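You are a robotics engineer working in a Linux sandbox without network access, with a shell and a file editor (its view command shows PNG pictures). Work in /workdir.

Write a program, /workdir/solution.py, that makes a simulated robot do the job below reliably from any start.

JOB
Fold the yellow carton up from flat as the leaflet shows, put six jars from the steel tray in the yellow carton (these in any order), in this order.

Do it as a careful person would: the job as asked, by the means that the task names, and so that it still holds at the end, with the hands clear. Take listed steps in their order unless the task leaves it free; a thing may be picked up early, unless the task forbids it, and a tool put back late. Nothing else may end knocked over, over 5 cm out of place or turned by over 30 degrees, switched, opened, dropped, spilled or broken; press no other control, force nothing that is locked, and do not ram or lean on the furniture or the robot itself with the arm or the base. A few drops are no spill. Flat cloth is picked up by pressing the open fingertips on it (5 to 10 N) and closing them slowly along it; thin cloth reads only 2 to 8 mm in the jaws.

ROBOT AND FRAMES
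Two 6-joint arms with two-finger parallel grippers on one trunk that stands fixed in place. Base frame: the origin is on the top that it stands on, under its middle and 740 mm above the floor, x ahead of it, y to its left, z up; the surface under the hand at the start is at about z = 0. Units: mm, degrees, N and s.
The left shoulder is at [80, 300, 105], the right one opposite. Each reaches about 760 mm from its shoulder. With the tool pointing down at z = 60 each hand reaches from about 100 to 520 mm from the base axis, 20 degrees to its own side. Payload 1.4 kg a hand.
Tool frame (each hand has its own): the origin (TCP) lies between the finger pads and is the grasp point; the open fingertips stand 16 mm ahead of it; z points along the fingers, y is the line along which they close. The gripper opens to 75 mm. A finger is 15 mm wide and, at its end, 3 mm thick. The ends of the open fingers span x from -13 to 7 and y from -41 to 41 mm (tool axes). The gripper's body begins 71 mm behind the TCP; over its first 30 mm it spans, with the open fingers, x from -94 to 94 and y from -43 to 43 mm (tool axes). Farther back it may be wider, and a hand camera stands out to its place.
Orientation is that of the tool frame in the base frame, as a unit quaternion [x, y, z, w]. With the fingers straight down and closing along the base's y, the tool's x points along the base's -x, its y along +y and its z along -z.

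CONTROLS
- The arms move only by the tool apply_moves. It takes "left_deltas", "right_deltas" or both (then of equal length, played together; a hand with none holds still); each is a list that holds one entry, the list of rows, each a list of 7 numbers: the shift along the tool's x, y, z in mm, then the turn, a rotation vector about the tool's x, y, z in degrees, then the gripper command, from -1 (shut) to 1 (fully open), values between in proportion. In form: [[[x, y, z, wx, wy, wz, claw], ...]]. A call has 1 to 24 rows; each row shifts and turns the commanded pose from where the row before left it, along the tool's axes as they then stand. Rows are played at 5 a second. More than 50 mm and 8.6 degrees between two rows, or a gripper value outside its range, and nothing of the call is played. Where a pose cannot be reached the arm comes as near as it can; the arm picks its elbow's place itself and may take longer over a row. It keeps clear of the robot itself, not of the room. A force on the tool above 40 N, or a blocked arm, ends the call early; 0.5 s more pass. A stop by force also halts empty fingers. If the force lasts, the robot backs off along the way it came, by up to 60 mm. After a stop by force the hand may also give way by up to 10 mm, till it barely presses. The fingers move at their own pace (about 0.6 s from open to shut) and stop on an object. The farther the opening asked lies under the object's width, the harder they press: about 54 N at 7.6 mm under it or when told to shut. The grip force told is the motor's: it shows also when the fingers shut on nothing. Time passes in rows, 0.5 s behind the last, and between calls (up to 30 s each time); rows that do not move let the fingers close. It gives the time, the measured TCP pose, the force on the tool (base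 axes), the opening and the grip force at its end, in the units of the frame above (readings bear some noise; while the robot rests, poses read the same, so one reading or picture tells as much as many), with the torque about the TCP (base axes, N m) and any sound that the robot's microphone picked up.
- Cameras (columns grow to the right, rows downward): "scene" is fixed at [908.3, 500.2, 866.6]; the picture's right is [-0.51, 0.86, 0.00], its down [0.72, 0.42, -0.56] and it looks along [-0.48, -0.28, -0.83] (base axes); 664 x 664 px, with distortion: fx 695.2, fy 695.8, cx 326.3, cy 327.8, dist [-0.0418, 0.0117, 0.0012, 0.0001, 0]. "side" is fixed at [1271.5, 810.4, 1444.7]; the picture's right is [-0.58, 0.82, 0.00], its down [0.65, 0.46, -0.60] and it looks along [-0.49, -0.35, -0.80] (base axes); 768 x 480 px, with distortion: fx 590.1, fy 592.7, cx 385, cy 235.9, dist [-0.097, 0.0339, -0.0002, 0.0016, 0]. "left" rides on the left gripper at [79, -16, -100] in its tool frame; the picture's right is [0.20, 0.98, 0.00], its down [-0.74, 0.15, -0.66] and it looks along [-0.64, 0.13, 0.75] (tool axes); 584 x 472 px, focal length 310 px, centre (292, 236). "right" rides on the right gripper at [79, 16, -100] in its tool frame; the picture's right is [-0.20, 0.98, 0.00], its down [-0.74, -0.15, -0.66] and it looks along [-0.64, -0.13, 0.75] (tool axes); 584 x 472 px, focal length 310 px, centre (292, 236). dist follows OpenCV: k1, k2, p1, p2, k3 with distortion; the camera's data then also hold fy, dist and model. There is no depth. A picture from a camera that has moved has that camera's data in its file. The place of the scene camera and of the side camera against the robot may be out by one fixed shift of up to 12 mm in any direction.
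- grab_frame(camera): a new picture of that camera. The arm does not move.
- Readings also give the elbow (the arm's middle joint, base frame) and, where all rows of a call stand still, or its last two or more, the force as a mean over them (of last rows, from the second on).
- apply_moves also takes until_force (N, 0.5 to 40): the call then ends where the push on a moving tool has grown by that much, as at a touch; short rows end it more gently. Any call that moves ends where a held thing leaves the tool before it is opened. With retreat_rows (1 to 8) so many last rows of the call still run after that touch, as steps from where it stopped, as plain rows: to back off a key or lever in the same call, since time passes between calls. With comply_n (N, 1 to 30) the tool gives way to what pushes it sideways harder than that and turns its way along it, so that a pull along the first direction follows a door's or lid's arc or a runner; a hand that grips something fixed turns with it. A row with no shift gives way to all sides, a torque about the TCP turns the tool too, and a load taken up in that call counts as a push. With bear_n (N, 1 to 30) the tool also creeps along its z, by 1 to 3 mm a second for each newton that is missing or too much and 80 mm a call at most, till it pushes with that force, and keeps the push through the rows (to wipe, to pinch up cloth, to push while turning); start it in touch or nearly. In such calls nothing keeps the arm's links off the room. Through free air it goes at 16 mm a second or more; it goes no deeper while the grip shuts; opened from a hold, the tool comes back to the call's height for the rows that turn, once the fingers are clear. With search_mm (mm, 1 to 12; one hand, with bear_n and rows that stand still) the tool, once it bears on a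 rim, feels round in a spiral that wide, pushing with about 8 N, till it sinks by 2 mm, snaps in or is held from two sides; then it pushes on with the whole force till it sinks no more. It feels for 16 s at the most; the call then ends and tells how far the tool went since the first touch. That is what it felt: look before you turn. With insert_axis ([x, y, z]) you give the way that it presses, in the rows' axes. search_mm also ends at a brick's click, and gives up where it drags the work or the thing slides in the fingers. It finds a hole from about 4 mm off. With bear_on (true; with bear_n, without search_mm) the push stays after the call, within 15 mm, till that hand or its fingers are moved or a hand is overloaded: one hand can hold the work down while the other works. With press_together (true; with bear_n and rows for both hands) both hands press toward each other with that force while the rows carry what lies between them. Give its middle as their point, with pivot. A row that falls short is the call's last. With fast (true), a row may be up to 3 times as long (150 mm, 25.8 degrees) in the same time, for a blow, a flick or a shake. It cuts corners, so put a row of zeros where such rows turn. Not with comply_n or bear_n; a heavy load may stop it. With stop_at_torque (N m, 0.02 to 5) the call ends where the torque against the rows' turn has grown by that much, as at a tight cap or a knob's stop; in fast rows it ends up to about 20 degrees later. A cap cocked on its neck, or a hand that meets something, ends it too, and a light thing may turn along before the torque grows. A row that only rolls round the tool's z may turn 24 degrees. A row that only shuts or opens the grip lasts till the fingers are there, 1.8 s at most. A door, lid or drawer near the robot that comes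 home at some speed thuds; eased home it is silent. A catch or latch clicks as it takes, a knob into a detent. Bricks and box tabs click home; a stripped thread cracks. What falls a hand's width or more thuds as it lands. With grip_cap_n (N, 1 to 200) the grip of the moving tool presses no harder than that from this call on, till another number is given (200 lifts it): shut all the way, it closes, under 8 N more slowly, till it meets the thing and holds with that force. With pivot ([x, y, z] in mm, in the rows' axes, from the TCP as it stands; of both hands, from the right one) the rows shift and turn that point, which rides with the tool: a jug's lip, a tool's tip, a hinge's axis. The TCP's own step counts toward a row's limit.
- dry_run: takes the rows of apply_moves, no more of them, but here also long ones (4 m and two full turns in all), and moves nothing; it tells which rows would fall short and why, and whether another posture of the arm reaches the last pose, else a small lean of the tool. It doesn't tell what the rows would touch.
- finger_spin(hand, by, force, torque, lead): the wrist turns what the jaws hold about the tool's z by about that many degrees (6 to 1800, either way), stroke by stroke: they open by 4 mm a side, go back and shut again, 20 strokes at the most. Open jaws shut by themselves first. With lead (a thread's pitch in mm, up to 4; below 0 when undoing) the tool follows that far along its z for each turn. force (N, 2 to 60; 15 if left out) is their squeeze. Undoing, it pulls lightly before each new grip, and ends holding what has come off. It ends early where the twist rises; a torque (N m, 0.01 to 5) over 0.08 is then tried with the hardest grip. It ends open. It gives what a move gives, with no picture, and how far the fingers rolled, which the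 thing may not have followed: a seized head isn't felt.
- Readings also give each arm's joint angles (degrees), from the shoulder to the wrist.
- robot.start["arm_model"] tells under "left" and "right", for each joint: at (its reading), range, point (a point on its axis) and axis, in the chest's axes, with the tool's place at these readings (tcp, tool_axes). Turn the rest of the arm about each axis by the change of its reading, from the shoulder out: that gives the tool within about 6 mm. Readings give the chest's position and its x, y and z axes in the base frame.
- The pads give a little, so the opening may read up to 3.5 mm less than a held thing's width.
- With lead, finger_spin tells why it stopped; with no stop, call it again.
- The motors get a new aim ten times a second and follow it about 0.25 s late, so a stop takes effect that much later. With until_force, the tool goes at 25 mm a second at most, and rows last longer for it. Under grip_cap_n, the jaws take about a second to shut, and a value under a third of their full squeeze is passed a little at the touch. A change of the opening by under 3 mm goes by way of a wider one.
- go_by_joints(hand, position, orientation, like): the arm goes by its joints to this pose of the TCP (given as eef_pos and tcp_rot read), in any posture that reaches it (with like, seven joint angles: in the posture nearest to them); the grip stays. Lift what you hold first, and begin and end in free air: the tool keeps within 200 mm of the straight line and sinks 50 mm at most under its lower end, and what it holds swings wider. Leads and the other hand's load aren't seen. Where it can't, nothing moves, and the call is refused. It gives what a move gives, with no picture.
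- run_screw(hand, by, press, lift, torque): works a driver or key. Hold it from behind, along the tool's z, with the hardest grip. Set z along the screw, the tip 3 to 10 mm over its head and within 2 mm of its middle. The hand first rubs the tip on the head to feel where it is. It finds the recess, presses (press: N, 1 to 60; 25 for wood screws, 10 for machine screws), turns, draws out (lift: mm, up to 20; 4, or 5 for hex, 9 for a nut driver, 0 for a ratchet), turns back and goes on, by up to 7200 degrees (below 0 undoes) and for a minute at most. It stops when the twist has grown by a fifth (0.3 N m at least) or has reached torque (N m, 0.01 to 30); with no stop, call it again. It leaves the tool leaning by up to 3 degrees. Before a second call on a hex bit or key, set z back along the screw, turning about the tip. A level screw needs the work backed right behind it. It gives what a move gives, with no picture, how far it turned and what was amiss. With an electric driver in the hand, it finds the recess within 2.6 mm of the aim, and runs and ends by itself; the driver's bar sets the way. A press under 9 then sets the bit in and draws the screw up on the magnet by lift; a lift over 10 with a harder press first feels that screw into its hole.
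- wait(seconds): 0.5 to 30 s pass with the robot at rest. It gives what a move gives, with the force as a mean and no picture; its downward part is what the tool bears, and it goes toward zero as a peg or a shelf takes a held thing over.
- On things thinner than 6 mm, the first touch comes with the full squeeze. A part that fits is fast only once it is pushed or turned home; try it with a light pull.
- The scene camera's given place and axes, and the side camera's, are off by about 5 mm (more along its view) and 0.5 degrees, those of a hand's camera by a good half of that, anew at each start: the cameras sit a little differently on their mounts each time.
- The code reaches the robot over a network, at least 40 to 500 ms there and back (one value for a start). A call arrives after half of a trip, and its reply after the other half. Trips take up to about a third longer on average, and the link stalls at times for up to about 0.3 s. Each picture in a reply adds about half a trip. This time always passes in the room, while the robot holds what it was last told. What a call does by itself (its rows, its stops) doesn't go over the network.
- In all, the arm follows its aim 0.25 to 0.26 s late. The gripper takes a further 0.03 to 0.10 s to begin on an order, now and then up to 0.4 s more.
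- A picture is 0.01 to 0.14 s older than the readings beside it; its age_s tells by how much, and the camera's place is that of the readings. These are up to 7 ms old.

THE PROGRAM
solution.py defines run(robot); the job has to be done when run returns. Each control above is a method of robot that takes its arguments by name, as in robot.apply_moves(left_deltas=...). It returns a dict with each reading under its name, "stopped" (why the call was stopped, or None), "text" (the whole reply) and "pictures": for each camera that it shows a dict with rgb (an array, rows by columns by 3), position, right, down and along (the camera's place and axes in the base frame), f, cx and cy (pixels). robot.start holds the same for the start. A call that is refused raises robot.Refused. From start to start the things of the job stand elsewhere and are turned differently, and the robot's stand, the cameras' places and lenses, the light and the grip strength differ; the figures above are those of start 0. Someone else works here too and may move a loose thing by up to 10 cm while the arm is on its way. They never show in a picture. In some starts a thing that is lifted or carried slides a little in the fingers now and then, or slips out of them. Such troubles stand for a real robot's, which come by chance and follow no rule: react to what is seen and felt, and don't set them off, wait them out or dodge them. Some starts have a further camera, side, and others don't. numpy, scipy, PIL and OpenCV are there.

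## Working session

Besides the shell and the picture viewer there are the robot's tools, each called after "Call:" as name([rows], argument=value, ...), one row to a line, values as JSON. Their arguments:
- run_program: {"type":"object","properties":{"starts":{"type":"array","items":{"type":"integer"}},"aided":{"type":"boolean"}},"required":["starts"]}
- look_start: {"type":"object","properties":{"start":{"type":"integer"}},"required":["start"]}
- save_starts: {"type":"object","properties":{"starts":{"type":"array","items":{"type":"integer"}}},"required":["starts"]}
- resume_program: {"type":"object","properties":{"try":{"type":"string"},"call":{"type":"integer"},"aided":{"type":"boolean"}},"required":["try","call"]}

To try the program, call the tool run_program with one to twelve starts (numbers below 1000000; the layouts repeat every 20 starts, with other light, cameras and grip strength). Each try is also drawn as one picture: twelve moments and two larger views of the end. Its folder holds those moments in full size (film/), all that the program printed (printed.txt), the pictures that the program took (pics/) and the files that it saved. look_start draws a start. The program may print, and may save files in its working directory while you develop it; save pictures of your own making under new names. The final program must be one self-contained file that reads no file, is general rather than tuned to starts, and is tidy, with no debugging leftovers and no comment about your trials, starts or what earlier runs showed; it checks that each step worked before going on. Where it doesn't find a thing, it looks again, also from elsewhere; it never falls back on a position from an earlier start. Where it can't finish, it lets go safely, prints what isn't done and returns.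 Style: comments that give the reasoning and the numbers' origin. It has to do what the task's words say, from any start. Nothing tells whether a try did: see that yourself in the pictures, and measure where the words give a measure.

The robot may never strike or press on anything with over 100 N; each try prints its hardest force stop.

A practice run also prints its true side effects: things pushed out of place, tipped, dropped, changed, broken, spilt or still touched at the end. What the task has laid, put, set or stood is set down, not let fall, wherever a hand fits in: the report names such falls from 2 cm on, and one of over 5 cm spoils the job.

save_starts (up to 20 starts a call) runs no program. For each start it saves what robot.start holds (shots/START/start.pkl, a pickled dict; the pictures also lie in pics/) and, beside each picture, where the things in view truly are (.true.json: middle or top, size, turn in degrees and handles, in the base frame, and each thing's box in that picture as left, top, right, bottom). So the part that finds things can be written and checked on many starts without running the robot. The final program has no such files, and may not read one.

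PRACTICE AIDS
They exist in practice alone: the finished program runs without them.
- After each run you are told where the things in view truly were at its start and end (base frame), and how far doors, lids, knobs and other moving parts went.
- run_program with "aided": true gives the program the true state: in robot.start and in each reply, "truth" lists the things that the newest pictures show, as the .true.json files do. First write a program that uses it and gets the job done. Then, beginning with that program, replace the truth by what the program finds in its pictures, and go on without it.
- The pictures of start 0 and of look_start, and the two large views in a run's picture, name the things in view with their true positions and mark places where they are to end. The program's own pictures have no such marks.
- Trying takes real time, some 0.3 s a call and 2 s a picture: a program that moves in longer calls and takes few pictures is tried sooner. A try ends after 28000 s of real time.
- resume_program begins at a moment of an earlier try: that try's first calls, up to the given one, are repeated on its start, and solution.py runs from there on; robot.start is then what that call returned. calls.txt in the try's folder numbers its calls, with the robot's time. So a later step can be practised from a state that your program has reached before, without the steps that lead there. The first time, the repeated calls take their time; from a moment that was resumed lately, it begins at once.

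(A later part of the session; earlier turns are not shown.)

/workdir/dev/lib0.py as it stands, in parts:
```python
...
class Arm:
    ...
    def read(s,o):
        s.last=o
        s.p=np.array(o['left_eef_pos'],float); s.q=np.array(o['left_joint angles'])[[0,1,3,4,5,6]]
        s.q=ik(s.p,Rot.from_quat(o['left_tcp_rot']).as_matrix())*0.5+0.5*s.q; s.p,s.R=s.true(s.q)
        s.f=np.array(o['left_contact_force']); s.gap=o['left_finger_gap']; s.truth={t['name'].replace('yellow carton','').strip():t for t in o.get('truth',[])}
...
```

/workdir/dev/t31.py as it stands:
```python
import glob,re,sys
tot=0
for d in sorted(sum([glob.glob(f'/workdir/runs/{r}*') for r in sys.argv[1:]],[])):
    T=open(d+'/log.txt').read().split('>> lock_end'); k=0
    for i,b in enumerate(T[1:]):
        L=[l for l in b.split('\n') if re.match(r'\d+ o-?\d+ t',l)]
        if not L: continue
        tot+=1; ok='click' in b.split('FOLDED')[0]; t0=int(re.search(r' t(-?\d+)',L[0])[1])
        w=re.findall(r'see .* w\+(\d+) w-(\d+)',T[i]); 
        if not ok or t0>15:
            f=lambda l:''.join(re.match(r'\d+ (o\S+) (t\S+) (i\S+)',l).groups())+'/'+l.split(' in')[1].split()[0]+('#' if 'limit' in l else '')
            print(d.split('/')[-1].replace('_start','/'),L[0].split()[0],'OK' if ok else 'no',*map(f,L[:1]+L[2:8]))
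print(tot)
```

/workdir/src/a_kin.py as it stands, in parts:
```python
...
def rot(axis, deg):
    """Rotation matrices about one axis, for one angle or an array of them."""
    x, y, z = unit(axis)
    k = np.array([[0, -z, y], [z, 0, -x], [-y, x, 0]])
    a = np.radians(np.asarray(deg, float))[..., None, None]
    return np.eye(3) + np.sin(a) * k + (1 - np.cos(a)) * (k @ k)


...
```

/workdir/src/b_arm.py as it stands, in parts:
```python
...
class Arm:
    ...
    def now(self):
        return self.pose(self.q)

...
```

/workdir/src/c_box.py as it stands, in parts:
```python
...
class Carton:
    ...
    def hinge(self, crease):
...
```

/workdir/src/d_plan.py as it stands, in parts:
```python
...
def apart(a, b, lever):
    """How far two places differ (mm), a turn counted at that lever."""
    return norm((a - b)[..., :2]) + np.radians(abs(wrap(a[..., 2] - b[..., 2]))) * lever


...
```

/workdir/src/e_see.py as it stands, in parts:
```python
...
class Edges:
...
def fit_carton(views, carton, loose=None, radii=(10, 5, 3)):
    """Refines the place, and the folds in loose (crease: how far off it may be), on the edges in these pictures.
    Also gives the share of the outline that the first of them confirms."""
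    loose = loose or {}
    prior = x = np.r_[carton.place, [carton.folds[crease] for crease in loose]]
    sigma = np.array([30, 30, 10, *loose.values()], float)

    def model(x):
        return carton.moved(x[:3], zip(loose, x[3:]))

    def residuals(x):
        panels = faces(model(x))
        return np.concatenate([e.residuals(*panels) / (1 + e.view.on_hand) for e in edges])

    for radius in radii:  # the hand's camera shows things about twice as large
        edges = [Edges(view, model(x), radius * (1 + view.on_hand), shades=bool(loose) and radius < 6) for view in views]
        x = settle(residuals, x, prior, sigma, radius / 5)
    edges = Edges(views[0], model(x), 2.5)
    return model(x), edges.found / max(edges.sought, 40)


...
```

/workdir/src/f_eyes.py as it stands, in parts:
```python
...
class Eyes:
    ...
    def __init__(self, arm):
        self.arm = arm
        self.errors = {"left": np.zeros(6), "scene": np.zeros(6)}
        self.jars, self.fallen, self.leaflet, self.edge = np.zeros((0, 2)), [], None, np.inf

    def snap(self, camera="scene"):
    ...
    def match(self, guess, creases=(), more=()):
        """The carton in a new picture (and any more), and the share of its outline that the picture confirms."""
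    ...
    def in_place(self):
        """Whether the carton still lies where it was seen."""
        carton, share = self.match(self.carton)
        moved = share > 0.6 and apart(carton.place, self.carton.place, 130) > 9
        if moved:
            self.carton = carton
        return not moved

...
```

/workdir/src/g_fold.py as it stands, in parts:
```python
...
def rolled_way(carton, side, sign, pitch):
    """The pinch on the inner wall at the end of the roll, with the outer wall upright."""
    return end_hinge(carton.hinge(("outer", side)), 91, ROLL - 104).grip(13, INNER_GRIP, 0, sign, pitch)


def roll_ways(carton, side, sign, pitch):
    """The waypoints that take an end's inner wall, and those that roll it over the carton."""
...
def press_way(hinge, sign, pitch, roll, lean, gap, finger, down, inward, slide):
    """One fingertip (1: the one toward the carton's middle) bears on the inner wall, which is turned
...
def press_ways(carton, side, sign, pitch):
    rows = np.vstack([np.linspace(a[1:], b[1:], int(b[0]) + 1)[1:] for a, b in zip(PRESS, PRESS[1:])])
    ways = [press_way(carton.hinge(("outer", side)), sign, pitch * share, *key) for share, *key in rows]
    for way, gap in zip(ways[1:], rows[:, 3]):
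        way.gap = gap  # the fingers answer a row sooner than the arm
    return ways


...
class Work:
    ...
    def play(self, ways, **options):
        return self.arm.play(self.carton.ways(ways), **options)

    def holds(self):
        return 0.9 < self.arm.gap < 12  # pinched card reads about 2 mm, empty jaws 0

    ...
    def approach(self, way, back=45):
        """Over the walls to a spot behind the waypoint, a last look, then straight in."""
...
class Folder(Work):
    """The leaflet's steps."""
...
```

```bash
cd /workdir && python3 - <<'P'
p='src/e_see.py'; s=open(p).read()
s=s.replace("""    return model(x), edges.found / max(edges.sought, 40)
""","""    across = edges.across[edges.good]
    pinned = min(1, np.linalg.eigvalsh(across.T @ across)[0] / 2)  # edges that all run one way confirm nothing
    return model(x), pinned * edges.found / max(edges.sought, 40)
""")
open(p,'w').write(s)
p='src/f_eyes.py'; s=open(p).read()
s=s.replace("""        \"\"\"Whether the carton still lies where it was seen.\"\"\"
        carton, share = self.match(self.carton)
        moved = share > 0.6 and apart(carton.place, self.carton.place, 130) > 9
        if moved:
            self.carton = carton
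""","""        \"\"\"Whether the carton still lies where it was seen. If it seems to have gone to the same place
        as the last time, a better look has put that right since: the arm hides too much of it.\"\"\"
        carton, share = self.match(self.carton)
        moved = share > 0.6 and apart(carton.place, np.array([self.carton.place, self.seemed]), 130).min() > 9
        if moved:
            self.carton, self.seemed = carton, carton.place
""")
s=s.replace("""        self.jars, self.fallen, self.leaflet, self.edge = np.zeros((0, 2)), [], None, np.inf
""","""        self.jars, self.fallen, self.leaflet, self.edge, self.seemed = np.zeros((0, 2)), [], None, np.inf, np.zeros(3)
""")
open(p,'w').write(s)
P
python3 dev/t31.py 031 032 033 034 035 036 037; cat dev/phys.py; cat dev/x.py | head -120
```

```text
031/14 156 no o45t1i1/0 o90t51i11/7 o90t90i9/10 o90t91i7/11 o88t96i9/17 o89t75i96/13 o90t70i108/13
032/47 124 no o50t1i1/0 o92t47i13/14 o92t70i11/17 o90t86i8/23 o88t95i9/28 o89t75i92/19 o89t76i94/20
034/51 124 no o50t1i1/0 o93t47i12/7 o92t73i12/10 o91t83i9/16 o89t94i9/20 o89t76i94/16 o89t74i97/16
034/51 139 no o90t70i105/0 o90t70i105/0
034/87 123 no o50t0i1/0 o93t48i12/11 o92t72i11/13 o89t92i8/21 o90t98i12/18 o89t76i94/17 o90t68i112/18
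034/87 151 no o90t74i106/0 o90t74i106/0
037/121 156 no o45t1i1/0 o90t50i12/5 o90t90i11/9 o88t93i8/9 o87t96i11/5 o88t98i20/4# o90t98i14/8
037/121 170 no o51t56i6/0 o53t90i8/40 o56t98i11/41 o49t100i14/37 o50t101i14/37 o50t99i15/37 o50t100i15/36
037/121 191 no o51t59i6/0 o37t100i11/59 o43t104i12/60 o16t86i10/100 o29t61i6/101
037/121 230 no o29t61i6/0 o28t108i12/67 o30t107i11/73 o19t84i10/106 o27t62i6/106
037/121 263 no o28t62i6/0 o30t107i11/66 o38t63i7/97 o32t74i8/105 o32t63i6/105
037/124 155 no o46t1i0/0 o90t48i14/5 o90t90i12/7 o90t91i9/6 o87t96i14/9 o89t76i91/8 o89t76i94/8
142
# my own physics model of the left arm, fingers and carton (from measured numbers)
import os; os.environ['OPENBLAS_NUM_THREADS']='1'
import glob,mujoco
for f in sorted(glob.glob('/workdir/src/[a-y]_*.py')): exec(compile(open(f).read(),f,'exec'))
def S(v,k=.001): return ' '.join(f'{x*k:.6f}' for x in np.ravel(v))
def xml(P,place):
    assets=[]; 
    def mesh(name,pts,extra): assets.append(f'<mesh name="{name}" vertex="{S(pts)}"/>'); return f'<geom type="mesh" mesh="{name}" {extra}/>'
    c=Carton(0,0,0); card='class="card"'
    def box(lo,hi,extra=card): lo,hi=np.minimum(lo,hi),np.maximum(lo,hi); return f'<geom type="box" pos="{S((lo+hi)/2)}" size="{S((hi-lo)/2)}" {extra}/>'
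    def body(k,parent,kids=''):
        h=c.hinge(k); n='_'.join(map(str,k)); card='class="card"'+(' contype="7"' if k[0] in('inner','top') else ''); pts=np.array(OUTLINES[k[0]],float)@[h.along,h.out]
        if k[0]=='ear': g=mesh(n,np.vstack([pts-1.5*Z,pts+1.5*Z]),card)
        else:
            if k[0]=='inner': pts=np.array([(-87.5,0),(87.5,INNER)])@[h.along,h.out]
            g=box(pts.min(0)-1.5*Z,pts.max(0)+1.5*Z,card)
        if k[0]=='inner':
            for v in SIDES: t=np.array(TAB,float)@[v*h.along,h.out]; g+=box(t.min(0)-1.5*Z,t.max(0)+1.5*Z)
        return f'<body name="{n}" pos="{S(h.point-parent)}"><joint name="{n}" axis="{S(np.cross(h.out,h.up),1)}" damping="{.0002 if k[0]=="ear" else .001}" armature="4e-5" frictionloss="{.0005 if k[0]=="ear" else .002}"/>{g}{kids}</body>'
    pt=lambda k:c.hinge(k).point; o=np.zeros(3); a=lambda *x:np.array(x,float)
    fl=box(a(-122,-90,0),a(122,90,3))+box(a(-130.5,-91.5,0),a(130.5,91.5,3),'mass="0" contype="2" conaffinity="0"')
    for u in SIDES:
        fl+=box(a(u*126.7,-90,0),a(u*130.5,90,3))+box(a(u*122,-30.4,0),a(u*126.7,30.4,3))+''.join(box(a(u*122,v*67,0),a(u*126.7,v*90,3)) for v in SIDES)
        fl+=body(('outer',u),o,body(('top',u),pt(('outer',u)),body(('inner',u),pt(('top',u)))))
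        fl+=body(('wall',u),o,''.join(body(('ear',w,u),pt(('wall',u))) for w in SIDES))
    fing=''
    for s in SIDES:
        pts=[(x,s*y,z) for xs,z,th in(((-8,7),14,3),((-45,7),-35,14),((-60,7),-62,16)) for x in xs for y in(1,th)]
        fx=f'contype="0" conaffinity="4" priority="2" solimp=".99 .99 .001" friction="{P["muf"]} 0 0"'
        pad=''.join(f'<geom type="capsule" size=".0015" fromto="{S([x,s*1.5,14.5,x2,s*1.5,-45])}" mass="0" {fx}/>' for x,x2 in((-6.5,-40),(5.5,5.5)))
        fing+=f'<body name="f{s}" gravcomp="1"><joint name="f{s}" type="slide" axis="0 {s} 0" armature=".5" damping="60" range="0 .0376" solreflimit=".004 1" solimplimit=".999 .999 .001"/>'+mesh(f'f{s}',pts,'mass=".05" '+fx)+pad+'</body>'
    balls=''.join(f'<geom type="sphere" pos="{S(b[:3])}" size="{b[3]*.0009}" mass="0" contype="0" conaffinity="4"/>' for b in np.c_[BALLS[:,:2],np.minimum(BALLS[:,2],-88),BALLS[:,3]])
    J=lambda i,ax:f'<joint name="j{i}" axis="{ax}" armature="{.03 if i<3 else .003}" damping="{P.get("d1",5) if i<3 else P.get("d2",1.5)}" frictionloss="{P["fr"]*(.5 if i<3 else .06)}"/>'
    I=lambda m,p:f'<inertial mass="{m}" pos="{S(p)}" diaginertia=".002 .002 .002"/>'
    B=lambda p:f'<body gravcomp="1" pos="{S(p)}">'
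    armx=(B(BASE)+J(0,'0 0 -1')+I(.3,o)+B([20,0,105])+J(1,'0 1 0')+I(1.4,[0,0,130])+B([0,0,264])+J(2,'0 1 0')+I(1,[120,0,50])+B([245,0,60])+J(3,'0 1 0')+I(.4,o)+B([0,0,-74])+J(4,'1 0 0')+I(.3,o)+B(o)+J(5,'0 0 1')+I(.6,[0,0,-60])+
      f'<body name="tcp" gravcomp="1" pos="{S(DOWN@WRIST_TO_TCP)}" quat="0 0 1 0">'+I(.01,o)+balls+fing+'</body>'*7)
    return f'''<mujoco><compiler angle="radian"/><option timestep=".002" integrator="implicitfast" cone="elliptic" impratio="{P["imp"]}" tolerance="1e-6"/>
<default><geom solref=".004 1" solimp=".997 .997 .001"/><default class="card"><geom density="{P['rho']}" friction="{P['muc']} 0 0" contype="5" conaffinity="1"/></default></default>
<asset>{''.join(assets)}</asset><worldbody><geom type="box" pos=".4 -.124 -.02" size=".6 .5 .02" contype="4" conaffinity="2" priority="1" friction="{P['mut']} 0 0"/>{armx}
<body name="floor" pos="{S([*place[:2],0])}" euler="0 0 {np.radians(place[2])}"><freejoint/>{fl}</body></worldbody>
<equality><joint joint1="f1" joint2="f-1" solref=".004 1" solimp=".995 .995 .001"/></equality>
<actuator>{''.join(f'<position joint="j{i}" kp="{k*P["k"]}"/>' for i,k in enumerate(STIFFNESS))}<position joint="f1" kp="28400" forcerange="-108 108"/></actuator></mujoco>'''
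Q0=np.array([0,0,90,90,90,0.])
def params(rng):
    u=rng.uniform
    return dict(muf=u(1.05,1.4),mut=u(.3,.8),muc=u(.3,.6),rho=u(140,220),fr=u(.6,1.5),k=u(.9,1.1),My=u(.4,.8),hard=u(0,.1),net=u(.05,.5),gd=u(.03,.15),grip=u(.8,1.1),imp=10**u(.5,1.3),top=u(1,1.15))
class Sim:
    Refused=ZeroDivisionError
    def __init__(s,P,carton,q):
        s.P=P; m=s.m=mujoco.MjModel.from_xml_string(xml(P,carton.place)); d=s.d=mujoco.MjData(m)
        s.j=np.array([m.joint('_'.join(map(str,k))).id for k in CREASES]); s.qa=m.jnt_qposadr[s.j]; s.fa=m.joint('floor').qposadr[0] if 0 else 8
        rest=np.array([carton.folds[k] for k in CREASES]); d.qpos[s.qa]=np.radians(rest); s.mx=13+np.maximum(rest,0)/.6; s.off=np.zeros(len(rest))
        for i,k in enumerate(CREASES):
            if k[0]=='outer' and rest[i]>30: s.mx[i]=93; s.off[i]=rest[i]-48
        s.My=P['My']*.001*np.array([{'wall':255,'ear':48,'outer':185,'top':180*P['top'],'inner':178}[k[0]] for k in CREASES])
        s.q=np.array(q,float); s.p,s.R=forward(s.q); d.qpos[:6]=d.ctrl[:6]=np.radians(s.q-Q0); d.qpos[6:8]=d.ctrl[6]=.0375; s.gap=75.; s.cap=200; s.clicked=set(); s.heard=''; s.hard=0; s.film=[]
        s.fid=[m.body(n).id for n in('tcp','f1','f-1')]; s.run([],[],.3); s.start=s.reply()
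    def carton(s):
        x=s.d.qpos[8:15]; R=Rotation.from_quat([*x[4:],x[3]]).as_matrix(); c=Carton(x[0]*1e3,x[1]*1e3,angle(R[1,0],R[0,0]),zip(CREASES,np.degrees(s.d.qpos[s.qa]))); c.R,c.p=R,x[:3]*1e3; c.tilt=np.degrees(np.arccos(min(1,R[2,2]))); return c
    def force(s):
        mujoco.mj_rnePostConstraint(s.m,s.d); return s.d.cfrc_ext[s.fid,3:].sum(0)
    def run(s,qs,gs,T):
        m,d,P=s.m,s.d,s.P; Q=np.radians(np.array([s.q]+qs)-Q0); G=[s.gap]+gs; tt=np.arange(0,T,.01); tq=np.arange(len(Q))*.2+.16
        C=np.column_stack([np.interp(tt,tq,Q[:,i]) for i in range(6)]); GG=np.array(G)[np.clip(np.ceil((tt-P['gd'])/.2).astype(int),0,len(gs))] if P['gd']>.09 else np.interp(tt,tq-.16+P['gd'],G)
        F=min(s.cap,54*P['grip']); m.actuator_forcerange[6]=[-2*F,108]
        for n in range(len(tt)):
            th=np.degrees(d.qpos[s.qa]); s.mx=np.maximum(s.mx,th); rest=.6*(s.mx-13)+s.off; rng=s.mx-rest; s.off+=.6*np.minimum(0,th-rest+rng)*.05
            m.jnt_stiffness[s.j]=s.My*(1+P['hard']*(s.mx-13)/90)/np.radians(rng); m.qpos_spring[s.qa]=np.radians(rest)
            d.ctrl[:6]=C[n]; d.ctrl[6]+=np.clip(GG[n]/2000-(.004 if GG[n]<.01 else 0)-d.ctrl[6],-.00062,.00062); d.ctrl[6]=max(d.ctrl[6],d.qpos[6]-.0045); mujoco.mj_step(m,d,5)
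            if n%5==0:
                for u in SIDES:
                    o,t,i=(th[CREASES.index(k)] for k in end_creases(u))
                    if u not in s.clicked and o>86 and t>(79 if P.get('strict') else 63) and abs(t+i-180)<2: s.clicked.add(u); s.heard+=' heard: click, click'; s.tclick=d.time
                s.fs=.6*getattr(s,'fs',0)+.4*s.force(); f=norm(s.fs); s.hard=max(s.hard,f)
                if n%20==0 and hasattr(s,'spy'): s.spy(s)
                if f>40 and qs: s.q=np.degrees(d.qpos[:6])+Q0; s.p,s.R=forward(s.q); return f'in row {int(tt[n]/.2)+1}: force'
        if qs: s.q,s.gap=qs[-1],gs[-1]
    def reply(s,stop=None):
        p,R=forward(np.degrees(s.d.qpos[:6])+Q0); t=(stop or '')+s.heard; s.heard=''
        return dict(left_eef_pos=p,left_tcp_rot=Rotation.from_matrix(R).as_quat(),left_finger_gap=s.d.qpos[6]*2000,left_contact_force=s.force(),left_grasp_force=-s.d.actuator_force[6]/2,text=t,stopped=stop,clock=s.d.time)
    def apply_moves(s,left_deltas,grip_cap_n=None):
        s.cap=grip_cap_n or s.cap; qs,gs=[],[]
        for r in left_deltas[0]:
            s.p=s.p+s.R@r[:3]; s.R=s.R@from_rotvec(r[3:6]); qs.append(inverse(s.p,s.R)); gs.append((r[6]+1)*37.5)
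        stop=s.run(qs,gs,.2*len(qs)+.5); s.run([],[],s.P['net']*.5+.5*bool(stop)); return s.reply(stop)
    def wait(s,seconds): s.run([],[],min(seconds,1)); return s.reply()
    def section(s,side):
        c=s.carton(); loc=lambda p:(p-c.p)@c.R; h=c.hinge(('outer',side)); inn=c.hinge(('inner',side)); out,up=inn.flap(c.folds['inner',side])
        p,R=forward(np.degrees(s.d.qpos[:6])+Q0); ax=-c.R.T@R[:,2]; lean=angle(ax[2],ax@h.out); sg=np.sign((c.R.T@R[:,1])@h.flap(lean)[1]); g=s.d.qpos[6]*2000
        tips=[loc(p+R@[0,f*sg*g/2,TIP]) for f in(-1,1)]; p0=s.__dict__.setdefault('p0',c.p); F=c.R.T@-s.force()
        T=' '.join(f"{n}(r{(p-inn.point)@out:.0f} n{-(p-inn.point)@up:.0f})" for n,p in zip('AB',tips))
        return f"{s.d.time:.1f} o{c.folds['outer',side]:.0f} t{c.folds['top',side]:.0f} i{c.folds['inner',side]:.0f} L{lean:.0f} g{g:.0f} {T} Ax{-(tips[0]-h.point)@h.out:.0f} z{tips[0][2]:.0f} F[{-F@h.out:.0f},{-F[2]:.0f}] in{-(c.R.T@(c.p-p0))@h.out:.0f}"+(f' T{c.tilt:.0f}' if c.tilt>1 else '')
class TrueEyes(Eyes):
    def __init__(e,arm,sim,rng,noise):
        e.arm,e.sim,e.rng,e.noise=arm,sim,rng,noise; e.jars=np.zeros((0,2)); e.leaflet=np.array([360,-130.,0]); e.tray=np.array([740,200,0.]); e.edge=376; e.look(None)
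    def peer(e,*a): pass
    def look(e,guess,creases=(),more=()):
        c=e.sim.carton(); n=e.rng.normal; e.carton=Carton(*(c.place+e.noise*n(size=3)*[1.5,1.5,.6]),{k:v+e.noise*1.5*n()*(v>5) for k,v in c.folds.items()})
    def confirm(e): pass
    def match(e,guess,creases=()):
        c=e.sim.carton(); return guess.moved(c.place+e.noise*e.rng.normal(size=3)*[1.5,1.5,.6]),0.9

def contacts(s):
    o={}; f=np.zeros(6)
    for i,c in enumerate(s.d.contact):
        mujoco.mj_contactForce(s.m,s.d,i,f); k=s.m.body(s.m.geom_bodyid[c.geom1]).name+'/'+s.m.body(s.m.geom_bodyid[c.geom2]).name; o[k]=o.get(k,0)+f[0]
    return ' '.join(f'{k}:{v:.1f}' for k,v in o.items() if v>.05)
INNER_DEPTH=24; INNER_GRIP=INNER-INNER_DEPTH
PRESS = np.array([
    (0, 1, 62, ROLL, 3, -1, 6, 1, 0), (2, 1, 64, 142, 18, -1, 4, 1, 0), (4, 0.6, 72, 115, 32, -1, 4.5, 1, 0),
    (3, 0.3, 92, 106, 32, -1, 5, 0.5, 0), (4, 0.3, 94, 82, 32, -1, 5, 0.5, 0), (3, 0.3, 92, 82, 0, -1, 5, 0.5, 0),
    (5, 0.3, 90, 116, 0, 1, 4.5, 0.5, 3), (7, 0.3, 90, 116, 60, 1, 4.5, 0.5, 3), (3, 0.3, 104, 94, 60, 1, 5, 0.5, 3),
    (4, 0.3, 128, 92, 42, 1, 6, 0, 2), (3, 0.3, 145, 94, 35, 1, 7, 0, 9), (3, 0.3, 152, 96, 32, 1, 5, 0, 17), (4, 0.3, 180, 88, 8, 1, 0, 0, 17)])
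BIAS=eval(os.environ.get('BIAS','[-3.5,14.4,9,-21,5.5,3,100,6]'))
def press_way(hinge, sign, pitch, roll, lean, gap, finger, down, inward, slide):
    top = np.clip(roll - 12, 0, 92)
    inner = end_hinge(hinge, 90, top)
    out, up = inner.flap(roll - top)
    R = hinge.grip(lean, 0, 0, sign, pitch).R
    tip = inner.point + (INNER_GRIP + slide) * out - up * CARD / 2
    return at_tip(tip, R, gap, finger * sign, -down * Z - inward * hinge.out)
def end_flap(carton, side):
    hinge = carton.hinge(("outer", side))
    rest = np.array([carton.folds[crease] for crease in end_creases(side)])
    worked = np.clip(np.maximum(rest, 0) / 0.6 + 13, rest + 1, np.maximum(92, rest + 1))
    folds = np.array([2 * rest - worked, worked, worked + [0, 100, 0]])
    def flap(deg):
        outer, top = (np.interp(deg, folds.sum(1), folds[:, k]) for k in (0, 1))
        return end_hinge(hinge, outer, top), deg - outer - top
    return flap
def roll_ways(carton, side, sign, pitch):
    hinge, flap = carton.hinge(("outer", side)), end_flap(carton, side)
    rest = min(ROLL, sum(carton.folds[crease] for crease in end_creases(side)))
    start = max(68, rest)
    R = hinge.grip(start, 0, 0, sign, pitch).R
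    out, up = hinge.flap(start)
    def lifted(deg, spare=0):
        inner, fold = flap(deg)
        gap = CARD + INNER_DEPTH * sin(start - deg) / cos(start - deg)
        return at_tip(inner.point + INNER * inner.flap(fold)[0] - INNER_DEPTH * out + up * (gap - CARD) / 2, R, gap + spare)
    taken = [lifted(rest, 30)] * 2 + [lifted(rest, 10)] + [lifted(deg) for deg in np.linspace(rest, start, 3)] + [lifted(start, -CARD)] * 2
    B=BIAS
    free=[inner.grip(fold, INNER_GRIP, 0, sign, pitch) for inner,fold in map(flap,span(start, ROLL, 6))]
    last=end_hinge(hinge,92,47).grip(13,INNER_GRIP,0,sign,pitch)
    free+=[last.but(p-last.p) for p in np.linspace(free[-1].p,last.p,int(norm(free[-1].p-last.p)/4)+1)[1:]]
    pinched = []
    for way in free:
        x=(hinge.point-way.p-TIP*way.R[:,2])@hinge.out
        down, inward, drag = (np.interp(x, a, y) for a, y in ((B[:2], (0, B[2])), (B[3:5], (0, B[5])), ((B[0], 30), (0, B[7]))))
        pinched.append(way.but(-drag * hinge.out, force=-down * Z - inward * hinge.out))
    rows = np.vstack([np.linspace(a[1:], b[1:], int(b[0]) + 1)[1:] for a, b in zip(PRESS, PRESS[1:])])
    pressed = [press_way(hinge, sign, pitch * share, *key) for share, *key in rows]
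    for way, gap in zip(pressed[1:], rows[:, 3]):
        way.gap = gap
    return taken, pinched, pressed
def lock_end(self,inner):
    arm,side=self.arm,inner[1]; style=(-1,-10)
    taken, pinched, pressed = roll_ways(self.carton, side, *style)
    arm.play(self.approach(taken[0], 30) + self.carton.ways(taken[1:]))
    self.play(pinched,insist=True)
    hinge=self.carton.hinge(('outer',side)); clicks=arm.clicks
    nominal=self.carton.world(end_hinge(hinge,90,50).grip(12,INNER_GRIP,0,*style).p)
    self.eyes.carton=self.carton.moved(self.carton.place+(arm.now.p-nominal)*[1,1,0])
    self.play(pressed[:21],insist=True)
    self.play(pressed[21:31],insist=True)
    self.play(pressed[31:],insist=True)
    seat=press_way(hinge,style[0],0.3*style[1],180,90,8,1,1,0,16); seat.gap=0
    self.play([seat]*3,insist=True)
Folder.lock_end=lock_end
```

```bash
cd /workdir && cat dev/lock.py; cat dev/t32.py; python3 dev/t32.py 033 034 035 036 037 2>&1 | tail -30
```

```text
# Monte Carlo of one lock attempt: lock.py N [verbose seed]; experiments in dev/x.py
import sys,time; exec(open('/workdir/dev/phys.py').read())
if os.environ.get('X'): exec(open(os.environ['X']).read())
END0=eval(os.environ.get('END','(49,0,0)')); NOISE=float(os.environ.get('NOISE',1))
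def trial(seed,verbose=0):
    rng=np.random.default_rng(seed); P=params(rng); u=rng.uniform; P['strict']=int(os.environ.get('STRICT',0))
    f={k:{'wall':u(77,81),'ear':u(80,85),'outer':u(44,51)}.get(k[0],0) for k in CREASES}; f.update(zip(end_creases(1),END0))
    if seed%2: f.update({k:85 for k in CREASES[:2]})
    sim=Sim(P,Carton(u(335,400),u(215,230),u(86,94),f),[-20,5,80,70,90,0]); arm=Arm(sim); arm.shift=NOISE*rng.normal(size=3)*[1.5,1.5,1.5]
    eyes=TrueEyes(arm,sim,rng,NOISE); F=Folder(arm,eyes); F.bring=lambda rate:rate(F.carton.place[None])[1][0]; L=[]
    sim.spy=lambda s:L.append(s.section(1)); am=sim.apply_moves; C=[]
    def g(**k): o=am(**k); C.append(sim.section(1)+o['text']+(' '+contacts(sim))*bool(os.environ.get('CON'))); return o
    sim.apply_moves=g; n=0
    try:
        while n<int(os.environ.get('TRIES',1)) and not sim.clicked: n+=1; F.lock_end(('inner',1))
    except Trouble as e: C.append(str(e))
    if verbose: print({k:round(v,2) for k,v in P.items()},arm.shift.round(1)); print('\n'.join(L[int(os.environ.get("A",15)):int(os.environ.get("B",999)):verbose-1] if verbose>1 else C))
    return seed,bool(sim.clicked),round(sim.hard),n,C
if __name__=='__main__':
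    if len(sys.argv)>2: trial(int(sys.argv[1]),int(sys.argv[2]))
    else:
        import multiprocessing as mp; t=time.time(); R=mp.Pool(2).map(trial,eval('np.r_['+sys.argv[1]+']'),1); bad=[r[0] for r in R if not r[1]]
        print(f'ok {len(R)-len(bad)}/{len(R)} bad',*bad[:25],'force',np.percentile([r[2] for r in R],[50,90,100]),'tries',np.bincount([r[3] for r in R]),f'{time.time()-t:.0f}s')
        for r in [r for r in R if not r[1]][:int(os.environ.get('BAD',6))]: print(r[0],' | '.join(' '.join([c.split()[j] for j in(1,2,3,5,8)]).replace('B(','') for c in r[4][1:7] if c[0].isdigit()))
        for k in eval(os.environ.get('SHOW','()')): print(k,' | '.join(' '.join([r[4][k].split()[j] for j in(1,2,3,5,8)]).replace('B(','')+'!'*(not r[1]) for r in R[:20] if len(r[4])>k))
import glob,re,sys,numpy as np
R=[]
for d in sorted(sum([glob.glob(f'/workdir/runs/{r}*') for r in sys.argv[1:]],[])):
    for b in open(d+'/log.txt').read().split('>> lock_end')[1:]:
        L=[l for l in b.split('\n') if re.match(r'\d+ o-?\d+ t',l)]
        if len(L)<7 or int(re.search(r' t(-?\d+)',L[0])[1])>15: continue
        k=[i for i,l in enumerate(L) if re.search(r' g(5[6-9]|6\d)/',l)][0]
        v=lambda l:[int(x) for x in re.search(r'o(\d+) t(\d+) i(\d+) L(\d+) g(\d+)/\d+ A\(r(\S+) n(\S+)\) B\(r(\S+) n(\S+)\) Ax(\S+) z(\S+) e\[(\S+),(\S+)\]',l).groups()]
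        R.append((d.split('/')[-1].replace('_start','/'),re.findall(r'style (\d+)',b)[-1],v(L[k]),v(L[k+1])))
A=np.array([r[2] for r in R]); B=np.array([r[3] for r in R]); np.set_printoptions(precision=0,suppress=True,linewidth=200)
print(len(R),'o t i L g Ar An Br Bn Ax z ex ez')
for M in A,B: print(np.percentile(M,[0,5,50,95,100],axis=0))
for i in np.argsort(-A[:,9])[:7]: print(*R[i])
102 o t i L g Ar An Br Bn Ax z ex ez
[[ 86.  86.   8.  92.  59. -44. -19.  15.  -2. -37.  43.   1.   2.]
 [ 87.  93.   9.  92.  60. -39. -16.  19.  -1. -34.  46.   1.   3.]
 [ 89.  96.  10.  92.  60. -25. -13.  34.   0. -21.  49.   4.   5.]
 [ 91.  98.  12.  93.  60. -15.  -9.  44.   1. -13.  53.   6.   9.]
 [ 91.  99.  14.  93.  61. -13.  -5.  46.   2. -12.  56.   7.  11.]]
[[ 88.  70.  20.  86.  12.  -2. -21.  35.  -3. -10.   9.   0.   0.]
 [ 89.  70.  90.  87.  13.  34. -18.  37.  -3.  -6.  13.   1.   4.]
 [ 89.  74.  97.  87.  15.  38. -15.  39.   0.  -3.  18.   4.   9.]
 [ 90.  79. 108.  88.  18.  42. -10.  44.   4.  -1.  20.   8.  11.]
 [ 90.  98. 109.  91.  43.  47.  -9.  49.   7.  -1.  40.  12.  30.]]
036/111 11 [87, 96, 11, 92, 60, -13, -11, 46, 0, -12, 47, 3, 4] [89, 71, 104, 87, 18, 47, -14, 49, 4, -3, 9, 3, 0]
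035/108 11 [88, 96, 10, 93, 60, -14, -11, 45, 1, -12, 47, 1, 4] [89, 76, 91, 88, 18, 35, -16, 39, 1, -2, 19, 1, 10]
037/122 11 [87, 96, 10, 92, 60, -14, -10, 45, 2, -12, 48, 4, 4] [89, 71, 102, 87, 16, 38, -12, 39, 4, -2, 18, 7, 9]
036/113 11 [87, 96, 11, 93, 60, -14, -11, 44, 1, -12, 47, 3, 3] [89, 76, 94, 88, 15, 38, -16, 40, -1, -3, 16, 1, 7]
037/129 9 [90, 95, 10, 92, 60, -17, -12, 42, 1, -13, 47, 6, 4] [89, 74, 99, 88, 13, 35, -13, 37, 0, -2, 20, 4, 10]
037/121 11 [87, 96, 11, 92, 60, -14, -14, 45, 0, -13, 45, 5, 2] [88, 98, 20, 91, 43, -2, -17, 37, 1, -4, 40, 12, 30]
033/25 11 [87, 97, 11, 92, 60, -15, -12, 44, 1, -13, 47, 2, 4] [89, 74, 97, 88, 15, 38, -17, 40, -2, -4, 17, 1, 7]
```

```bash
cd /workdir && END="(51,56,6)" BAD=5 python3 dev/lock.py 0:8; python3 dev/lock.py 0:8
```

```text
multiprocessing.pool.RemoteTraceback: 
"""
Traceback (most recent call last):
  File "/workdir/dev/lock.py", line 15, in trial
    while n<int(os.environ.get('TRIES',1)) and not sim.clicked: n+=1; F.lock_end(('inner',1))
                                                                      ~~~~~~~~~~^^^^^^^^^^^^^
  File "/workdir/src/g_fold.py", line 547, in lock_end
    _, *style = END_STYLES[self.bring(self.rating(inner))]
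                                      ~~~~~~~~~~~^^^^^^^
  File "/workdir/src/g_fold.py", line 372, in rating
    return {"wall": self.wall_rating, "ear": self.ear_rating, "outer": self.lift_rating,
           ~~~~~~~~~~~~~~~~~~~~~~~~~~~~~~~~~~~~~~~~~~~~~~~~~~~~~~~~~~~~~~~~~~~~~~~~~~~~~
  File "/workdir/src/g_fold.py", line 489, in lock_rating
    arm, carton, table, side = self.arm, self.carton, self.table(), inner[1]
                                                      ~~~~~~~~~~^^
  File "/workdir/src/g_fold.py", line 186, in table
    table, tray = self.eyes.table(False), Block(self.eyes.tray, TRAY, 0, JAR_TOP)
                  ~~~~~~~~~~~~~~~^^^^^^^
  File "/workdir/src/f_eyes.py", line 94, in table
    jars = [Block([*jar, 0], rounding=JAR_RADIUS, height=JAR_TOP) for jar in self.jars] + [*map(fallen_block, self.fallen)]
                                                                                                              ^^^^^^^^^^^
AttributeError: 'TrueEyes' object has no attribute 'fallen'
"""

The above exception was the direct cause of the following exception:

Traceback (most recent call last):
  File "/workdir/dev/lock.py", line 22, in <module>
    import multiprocessing as mp; t=time.time(); R=mp.Pool(2).map(trial,eval('np.r_['+sys.argv[1]+']'),1); bad=[r[0] for r in R if not r[1]]
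                                                   ~~~~~~~~~~~~~~^^^^^^^^^^^^^^^^^^^^^^^^^^^^^^^^^^^^^^^^
AttributeError: 'TrueEyes' object has no attribute 'fallen'
multiprocessing.pool.RemoteTraceback: 
"""
Traceback (most recent call last):
  File "/workdir/dev/lock.py", line 15, in trial
    while n<int(os.environ.get('TRIES',1)) and not sim.clicked: n+=1; F.lock_end(('inner',1))
                                                                      ~~~~~~~~~~^^^^^^^^^^^^^
  File "/workdir/src/g_fold.py", line 547, in lock_end
    _, *style = END_STYLES[self.bring(self.rating(inner))]
                                      ~~~~~~~~~~~^^^^^^^
  File "/workdir/src/g_fold.py", line 372, in rating
    return {"wall": self.wall_rating, "ear": self.ear_rating, "outer": self.lift_rating,
           ~~~~~~~~~~~~~~~~~~~~~~~~~~~~~~~~~~~~~~~~~~~~~~~~~~~~~~~~~~~~~~~~~~~~~~~~~~~~~
  File "/workdir/src/g_fold.py", line 489, in lock_rating
    arm, carton, table, side = self.arm, self.carton, self.table(), inner[1]
                                                      ~~~~~~~~~~^^
  File "/workdir/src/g_fold.py", line 186, in table
    table, tray = self.eyes.table(False), Block(self.eyes.tray, TRAY, 0, JAR_TOP)
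                  ~~~~~~~~~~~~~~~^^^^^^^
  File "/workdir/src/f_eyes.py", line 94, in table
    jars = [Block([*jar, 0], rounding=JAR_RADIUS, height=JAR_TOP) for jar in self.jars] + [*map(fallen_block, self.fallen)]
                                                                                                              ^^^^^^^^^^^
AttributeError: 'TrueEyes' object has no attribute 'fallen'
"""

The above exception was the direct cause of the following exception:

Traceback (most recent call last):
  File "/workdir/dev/lock.py", line 22, in <module>
    import multiprocessing as mp; t=time.time(); R=mp.Pool(2).map(trial,eval('np.r_['+sys.argv[1]+']'),1); bad=[r[0] for r in R if not r[1]]
                                                   ~~~~~~~~~~~~~~^^^^^^^^^^^^^^^^^^^^^^^^^^^^^^^^^^^^^^^^
AttributeError: 'TrueEyes' object has no attribute 'fallen'
```

```bash
cd /workdir && sed -i 's/e.jars=np.zeros((0,2)); e.leaflet/e.jars=np.zeros((0,2)); e.fallen=[]; e.leaflet/' dev/phys.py; END="(51,56,6)" BAD=6 python3 dev/lock.py 0:8; python3 dev/lock.py 0:8
```

```text
ok 4/8 bad 0 2 3 6 force [10.  25.4 31. ] tries [0 8] 8s
0 o49 t59 i7 g3 r33 | o41 t92 i16 g3 r33 | o44 t98 i20 g46 r69 | o31 t100 i24 g-0 r50 | o50 t56 i7 g60 r6 | o68 t39 i0 g16 r-29
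2 o48 t56 i6 g3 r30 | o36 t96 i16 g3 r30 | o39 t102 i19 g46 r66 | o21 t90 i19 g3 r47 | o50 t57 i6 g60 r0 | o50 t56 i6 g60 r58
3 o48 t55 i6 g3 r29 | o40 t94 i15 g3 r29 | o42 t100 i19 g46 r66 | o28 t103 i22 g-0 r50 | o50 t56 i6 g60 r4 | o71 t36 i-1 g16 r-30
6 o48 t60 i7 g3 r34 | o55 t86 i10 g3 r34 | o59 t95 i19 g46 r76 | o66 t93 i19 g-0 r33 | o67 t91 i22 g60 r33 | o77 t15 i112 g24 r24
ok 8/8 bad force [11.5 12.9 15. ] tries [0 8] 9s
```

```bash
cd /workdir && cat > dev/x2.py <<'P'
import inspect
K=eval(os.environ.get('K','dict(drag=40,bias=0,n=16,up=0)'))
src=open('/workdir/src/g_fold.py').read()
a=src.index('def roll_ways'); b=src.index('def press_way(')
exec(src[a:b].replace("force=-down * Z - inward * hinge.out","force=(-down * Z - inward * hinge.out)*(K['bias'] if carton.folds['top',side]>25 else 1)+K['up']*Z"))
def roll_end(self, side, style):
        arm = self.arm
        again=self.carton.folds['top',side]>25
        taken, rolled = roll_ways(self.carton, side, *style)
        there = arm.play(self.approach(taken[0], 30) + self.carton.ways(taken[1:]), insist=True)
        if not (there and self.holds() and self.play(rolled, insist=True) and self.holds()):
            return False
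        planned, = self.carton.ways([rolled_way(self.carton, side, *style)])
        drag=K['drag']*again*-side*X
        self.eyes.carton = self.carton.moved(self.carton.place + (arm.now.p - planned.p + rot(Z,self.carton.place[2])@drag) * [1, 1, 0])
        ways = press_ways(self.carton, side, *style)
        for i,w in enumerate(ways[:K['n']]): w.p-=drag*(1-(i+1)/K['n'])
        if not all(self.play(part, insist=True) for part in (ways[:16], ways[16:33])) or self.holds():
            return False
        return all(self.play(part, insist=True) for part in (ways[33:43], ways[43:]))
Folder.roll_end=roll_end
P
for k in 0 30 55; do echo drag $k; K="dict(drag=$k,bias=0,n=16,up=0)" X=dev/x2.py END="(51,56,6)" BAD=3 python3 dev/lock.py 0:24; done
```

```text
drag 0
ok 20/24 bad 10 16 17 22 force [10.  28.7 35. ] tries [ 0 24] 20s
10 o49 t57 i6 g3 r31 | o68 t71 i12 g3 r31 | o62 t94 i19 g46 r73 | o71 t92 i19 g-0 r30 | o70 t91 i21 g60 r30 | o83 t16 i119 g19 r19
16 o48 t59 i7 g3 r32 | o68 t72 i12 g3 r32 | o63 t94 i19 g46 r76 | o71 t93 i18 g-0 r33 | o71 t92 i20 g60 r33 | o88 t80 i78 g14 r13
17 o50 t57 i6 g3 r30 | o68 t72 i12 g3 r30 | o62 t94 i19 g46 r74 | o69 t93 i18 g-0 r30 | o68 t92 i21 g60 r30 | o79 t14 i115 g21 r21
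drag 30
ok 23/24 bad 8 force [11.5 16.7 31. ] tries [ 0 24] 19s
8 o49 t59 i7 g3 r29 | o72 t70 i11 g3 r29 | o90 t90 i17 g46 r87 | o86 t88 i17 g-0 r52 | o15 t106 i30 g60 r100 | o37 t97 i80 g14 r67
drag 55
ok 10/24 bad 1 2 5 7 8 11 12 13 15 18 19 20 21 23 force [ 5.  12.7 14. ] tries [ 0 24] 18s
1 o50 t56 i6 g3 r30 | o70 t70 i11 g3 r30 | o50 t56 i6 g46 r43 | o50 t56 i6 g-0 r41 | o50 t56 i6 g60 r32 | o50 t56 i6 g14 r-6
2 o48 t56 i6 g3 r30 | o69 t71 i11 g3 r30 | o90 t87 i16 g46 r91 | o84 t87 i17 g-0 r51 | o23 t106 i23 g60 r93 | o35 t90 i35 g14 r62
5 o51 t57 i6 g3 r29 | o70 t70 i11 g3 r29 | o50 t56 i6 g46 r41 | o50 t56 i6 g-0 r39 | o50 t56 i6 g60 r30 | o50 t56 i6 g14 r-7
```

```bash
cd /workdir && for e in "(51,56,6)" "(46,30,8)" "(50,52,30)" "(50,50,60)" "(34,60,6)"; do echo END $e; END=$e BAD=0 python3 dev/lock.py 0:24; for k in 0 12 20; do echo -n "drag $k "; K="dict(drag=$k,bias=0,n=16,up=0)" X=dev/x2.py END=$e BAD=0 python3 dev/lock.py 0:24; done; done
```

```text
END (51,56,6)
ok 17/24 bad 0 2 3 6 10 17 22 force [11.  28.6 37. ] tries [ 0 24] 25s
drag 0 ok 20/24 bad 10 16 17 22 force [10.  28.7 35. ] tries [ 0 24] 19s
drag 12 ok 24/24 bad force [10.  11.7 14. ] tries [ 0 24] 19s
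drag 20 ok 24/24 bad force [10. 12. 13.] tries [ 0 24] 26s
END (46,30,8)
ok 24/24 bad force [10. 12. 14.] tries [ 0 24] 24s
drag 0 ok 24/24 bad force [ 9. 13. 14.] tries [ 0 24] 29s
drag 12 ok 24/24 bad force [ 9. 14. 17.] tries [ 0 24] 18s
drag 20 ok 21/24 bad 7 8 12 force [11. 16. 25.] tries [ 0 24] 20s
END (50,52,30)
ok 6/24 bad 0 1 2 3 4 6 7 8 9 10 11 14 15 16 17 19 22 23 force [10.  19.1 31. ] tries [ 0 24] 17s
drag 0 ok 0/24 bad 0 1 2 3 4 5 6 7 8 9 10 11 12 13 14 15 16 17 18 19 20 21 22 23 force [31.5 38.7 50. ] tries [ 0 24] 14s
drag 12 ok 23/24 bad 17 force [ 8.5 16.7 30. ] tries [ 0 24] 18s
drag 20 ok 22/24 bad 2 11 force [10.  18.7 24. ] tries [ 0 24] 20s
END (50,50,60)
ok 0/24 bad 0 1 2 3 4 5 6 7 8 9 10 11 12 13 14 15 16 17 18 19 20 21 22 23 force [ 7.  14.4 29. ] tries [ 0 24] 14s
drag 0 ok 0/24 bad 0 1 2 3 4 5 6 7 8 9 10 11 12 13 14 15 16 17 18 19 20 21 22 23 force [11.5 28.8 52. ] tries [ 0 24] 20s
drag 12 ok 1/24 bad 0 1 2 3 4 5 6 7 8 9 10 11 12 13 14 15 16 17 18 19 21 22 23 force [32.  46.3 62. ] tries [ 0 24] 18s
drag 20 ok 13/24 bad 2 3 4 9 10 11 13 14 17 21 22 force [29.5 39.1 41. ] tries [ 0 24] 18s
END (34,60,6)
ok 4/24 bad 0 1 2 3 4 6 7 9 10 11 12 14 15 16 17 18 19 20 22 23 force [ 5. 11. 27.] tries [ 0 24] 10s
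drag 0 ok 0/24 bad 0 1 2 3 4 5 6 7 8 9 10 11 12 13 14 15 16 17 18 19 20 21 22 23 force [ 5. 29. 34.] tries [ 0 24] 10s
drag 12 ok 6/24 bad 0 1 3 4 6 7 9 10 11 12 14 16 17 18 19 20 22 23 force [ 8.5 21.8 35. ] tries [ 0 24] 10s
drag 20 ok 10/24 bad 1 4 7 9 10 12 14 16 17 18 19 20 22 23 force [ 8.  24.3 40. ] tries [ 0 24] 11s
```

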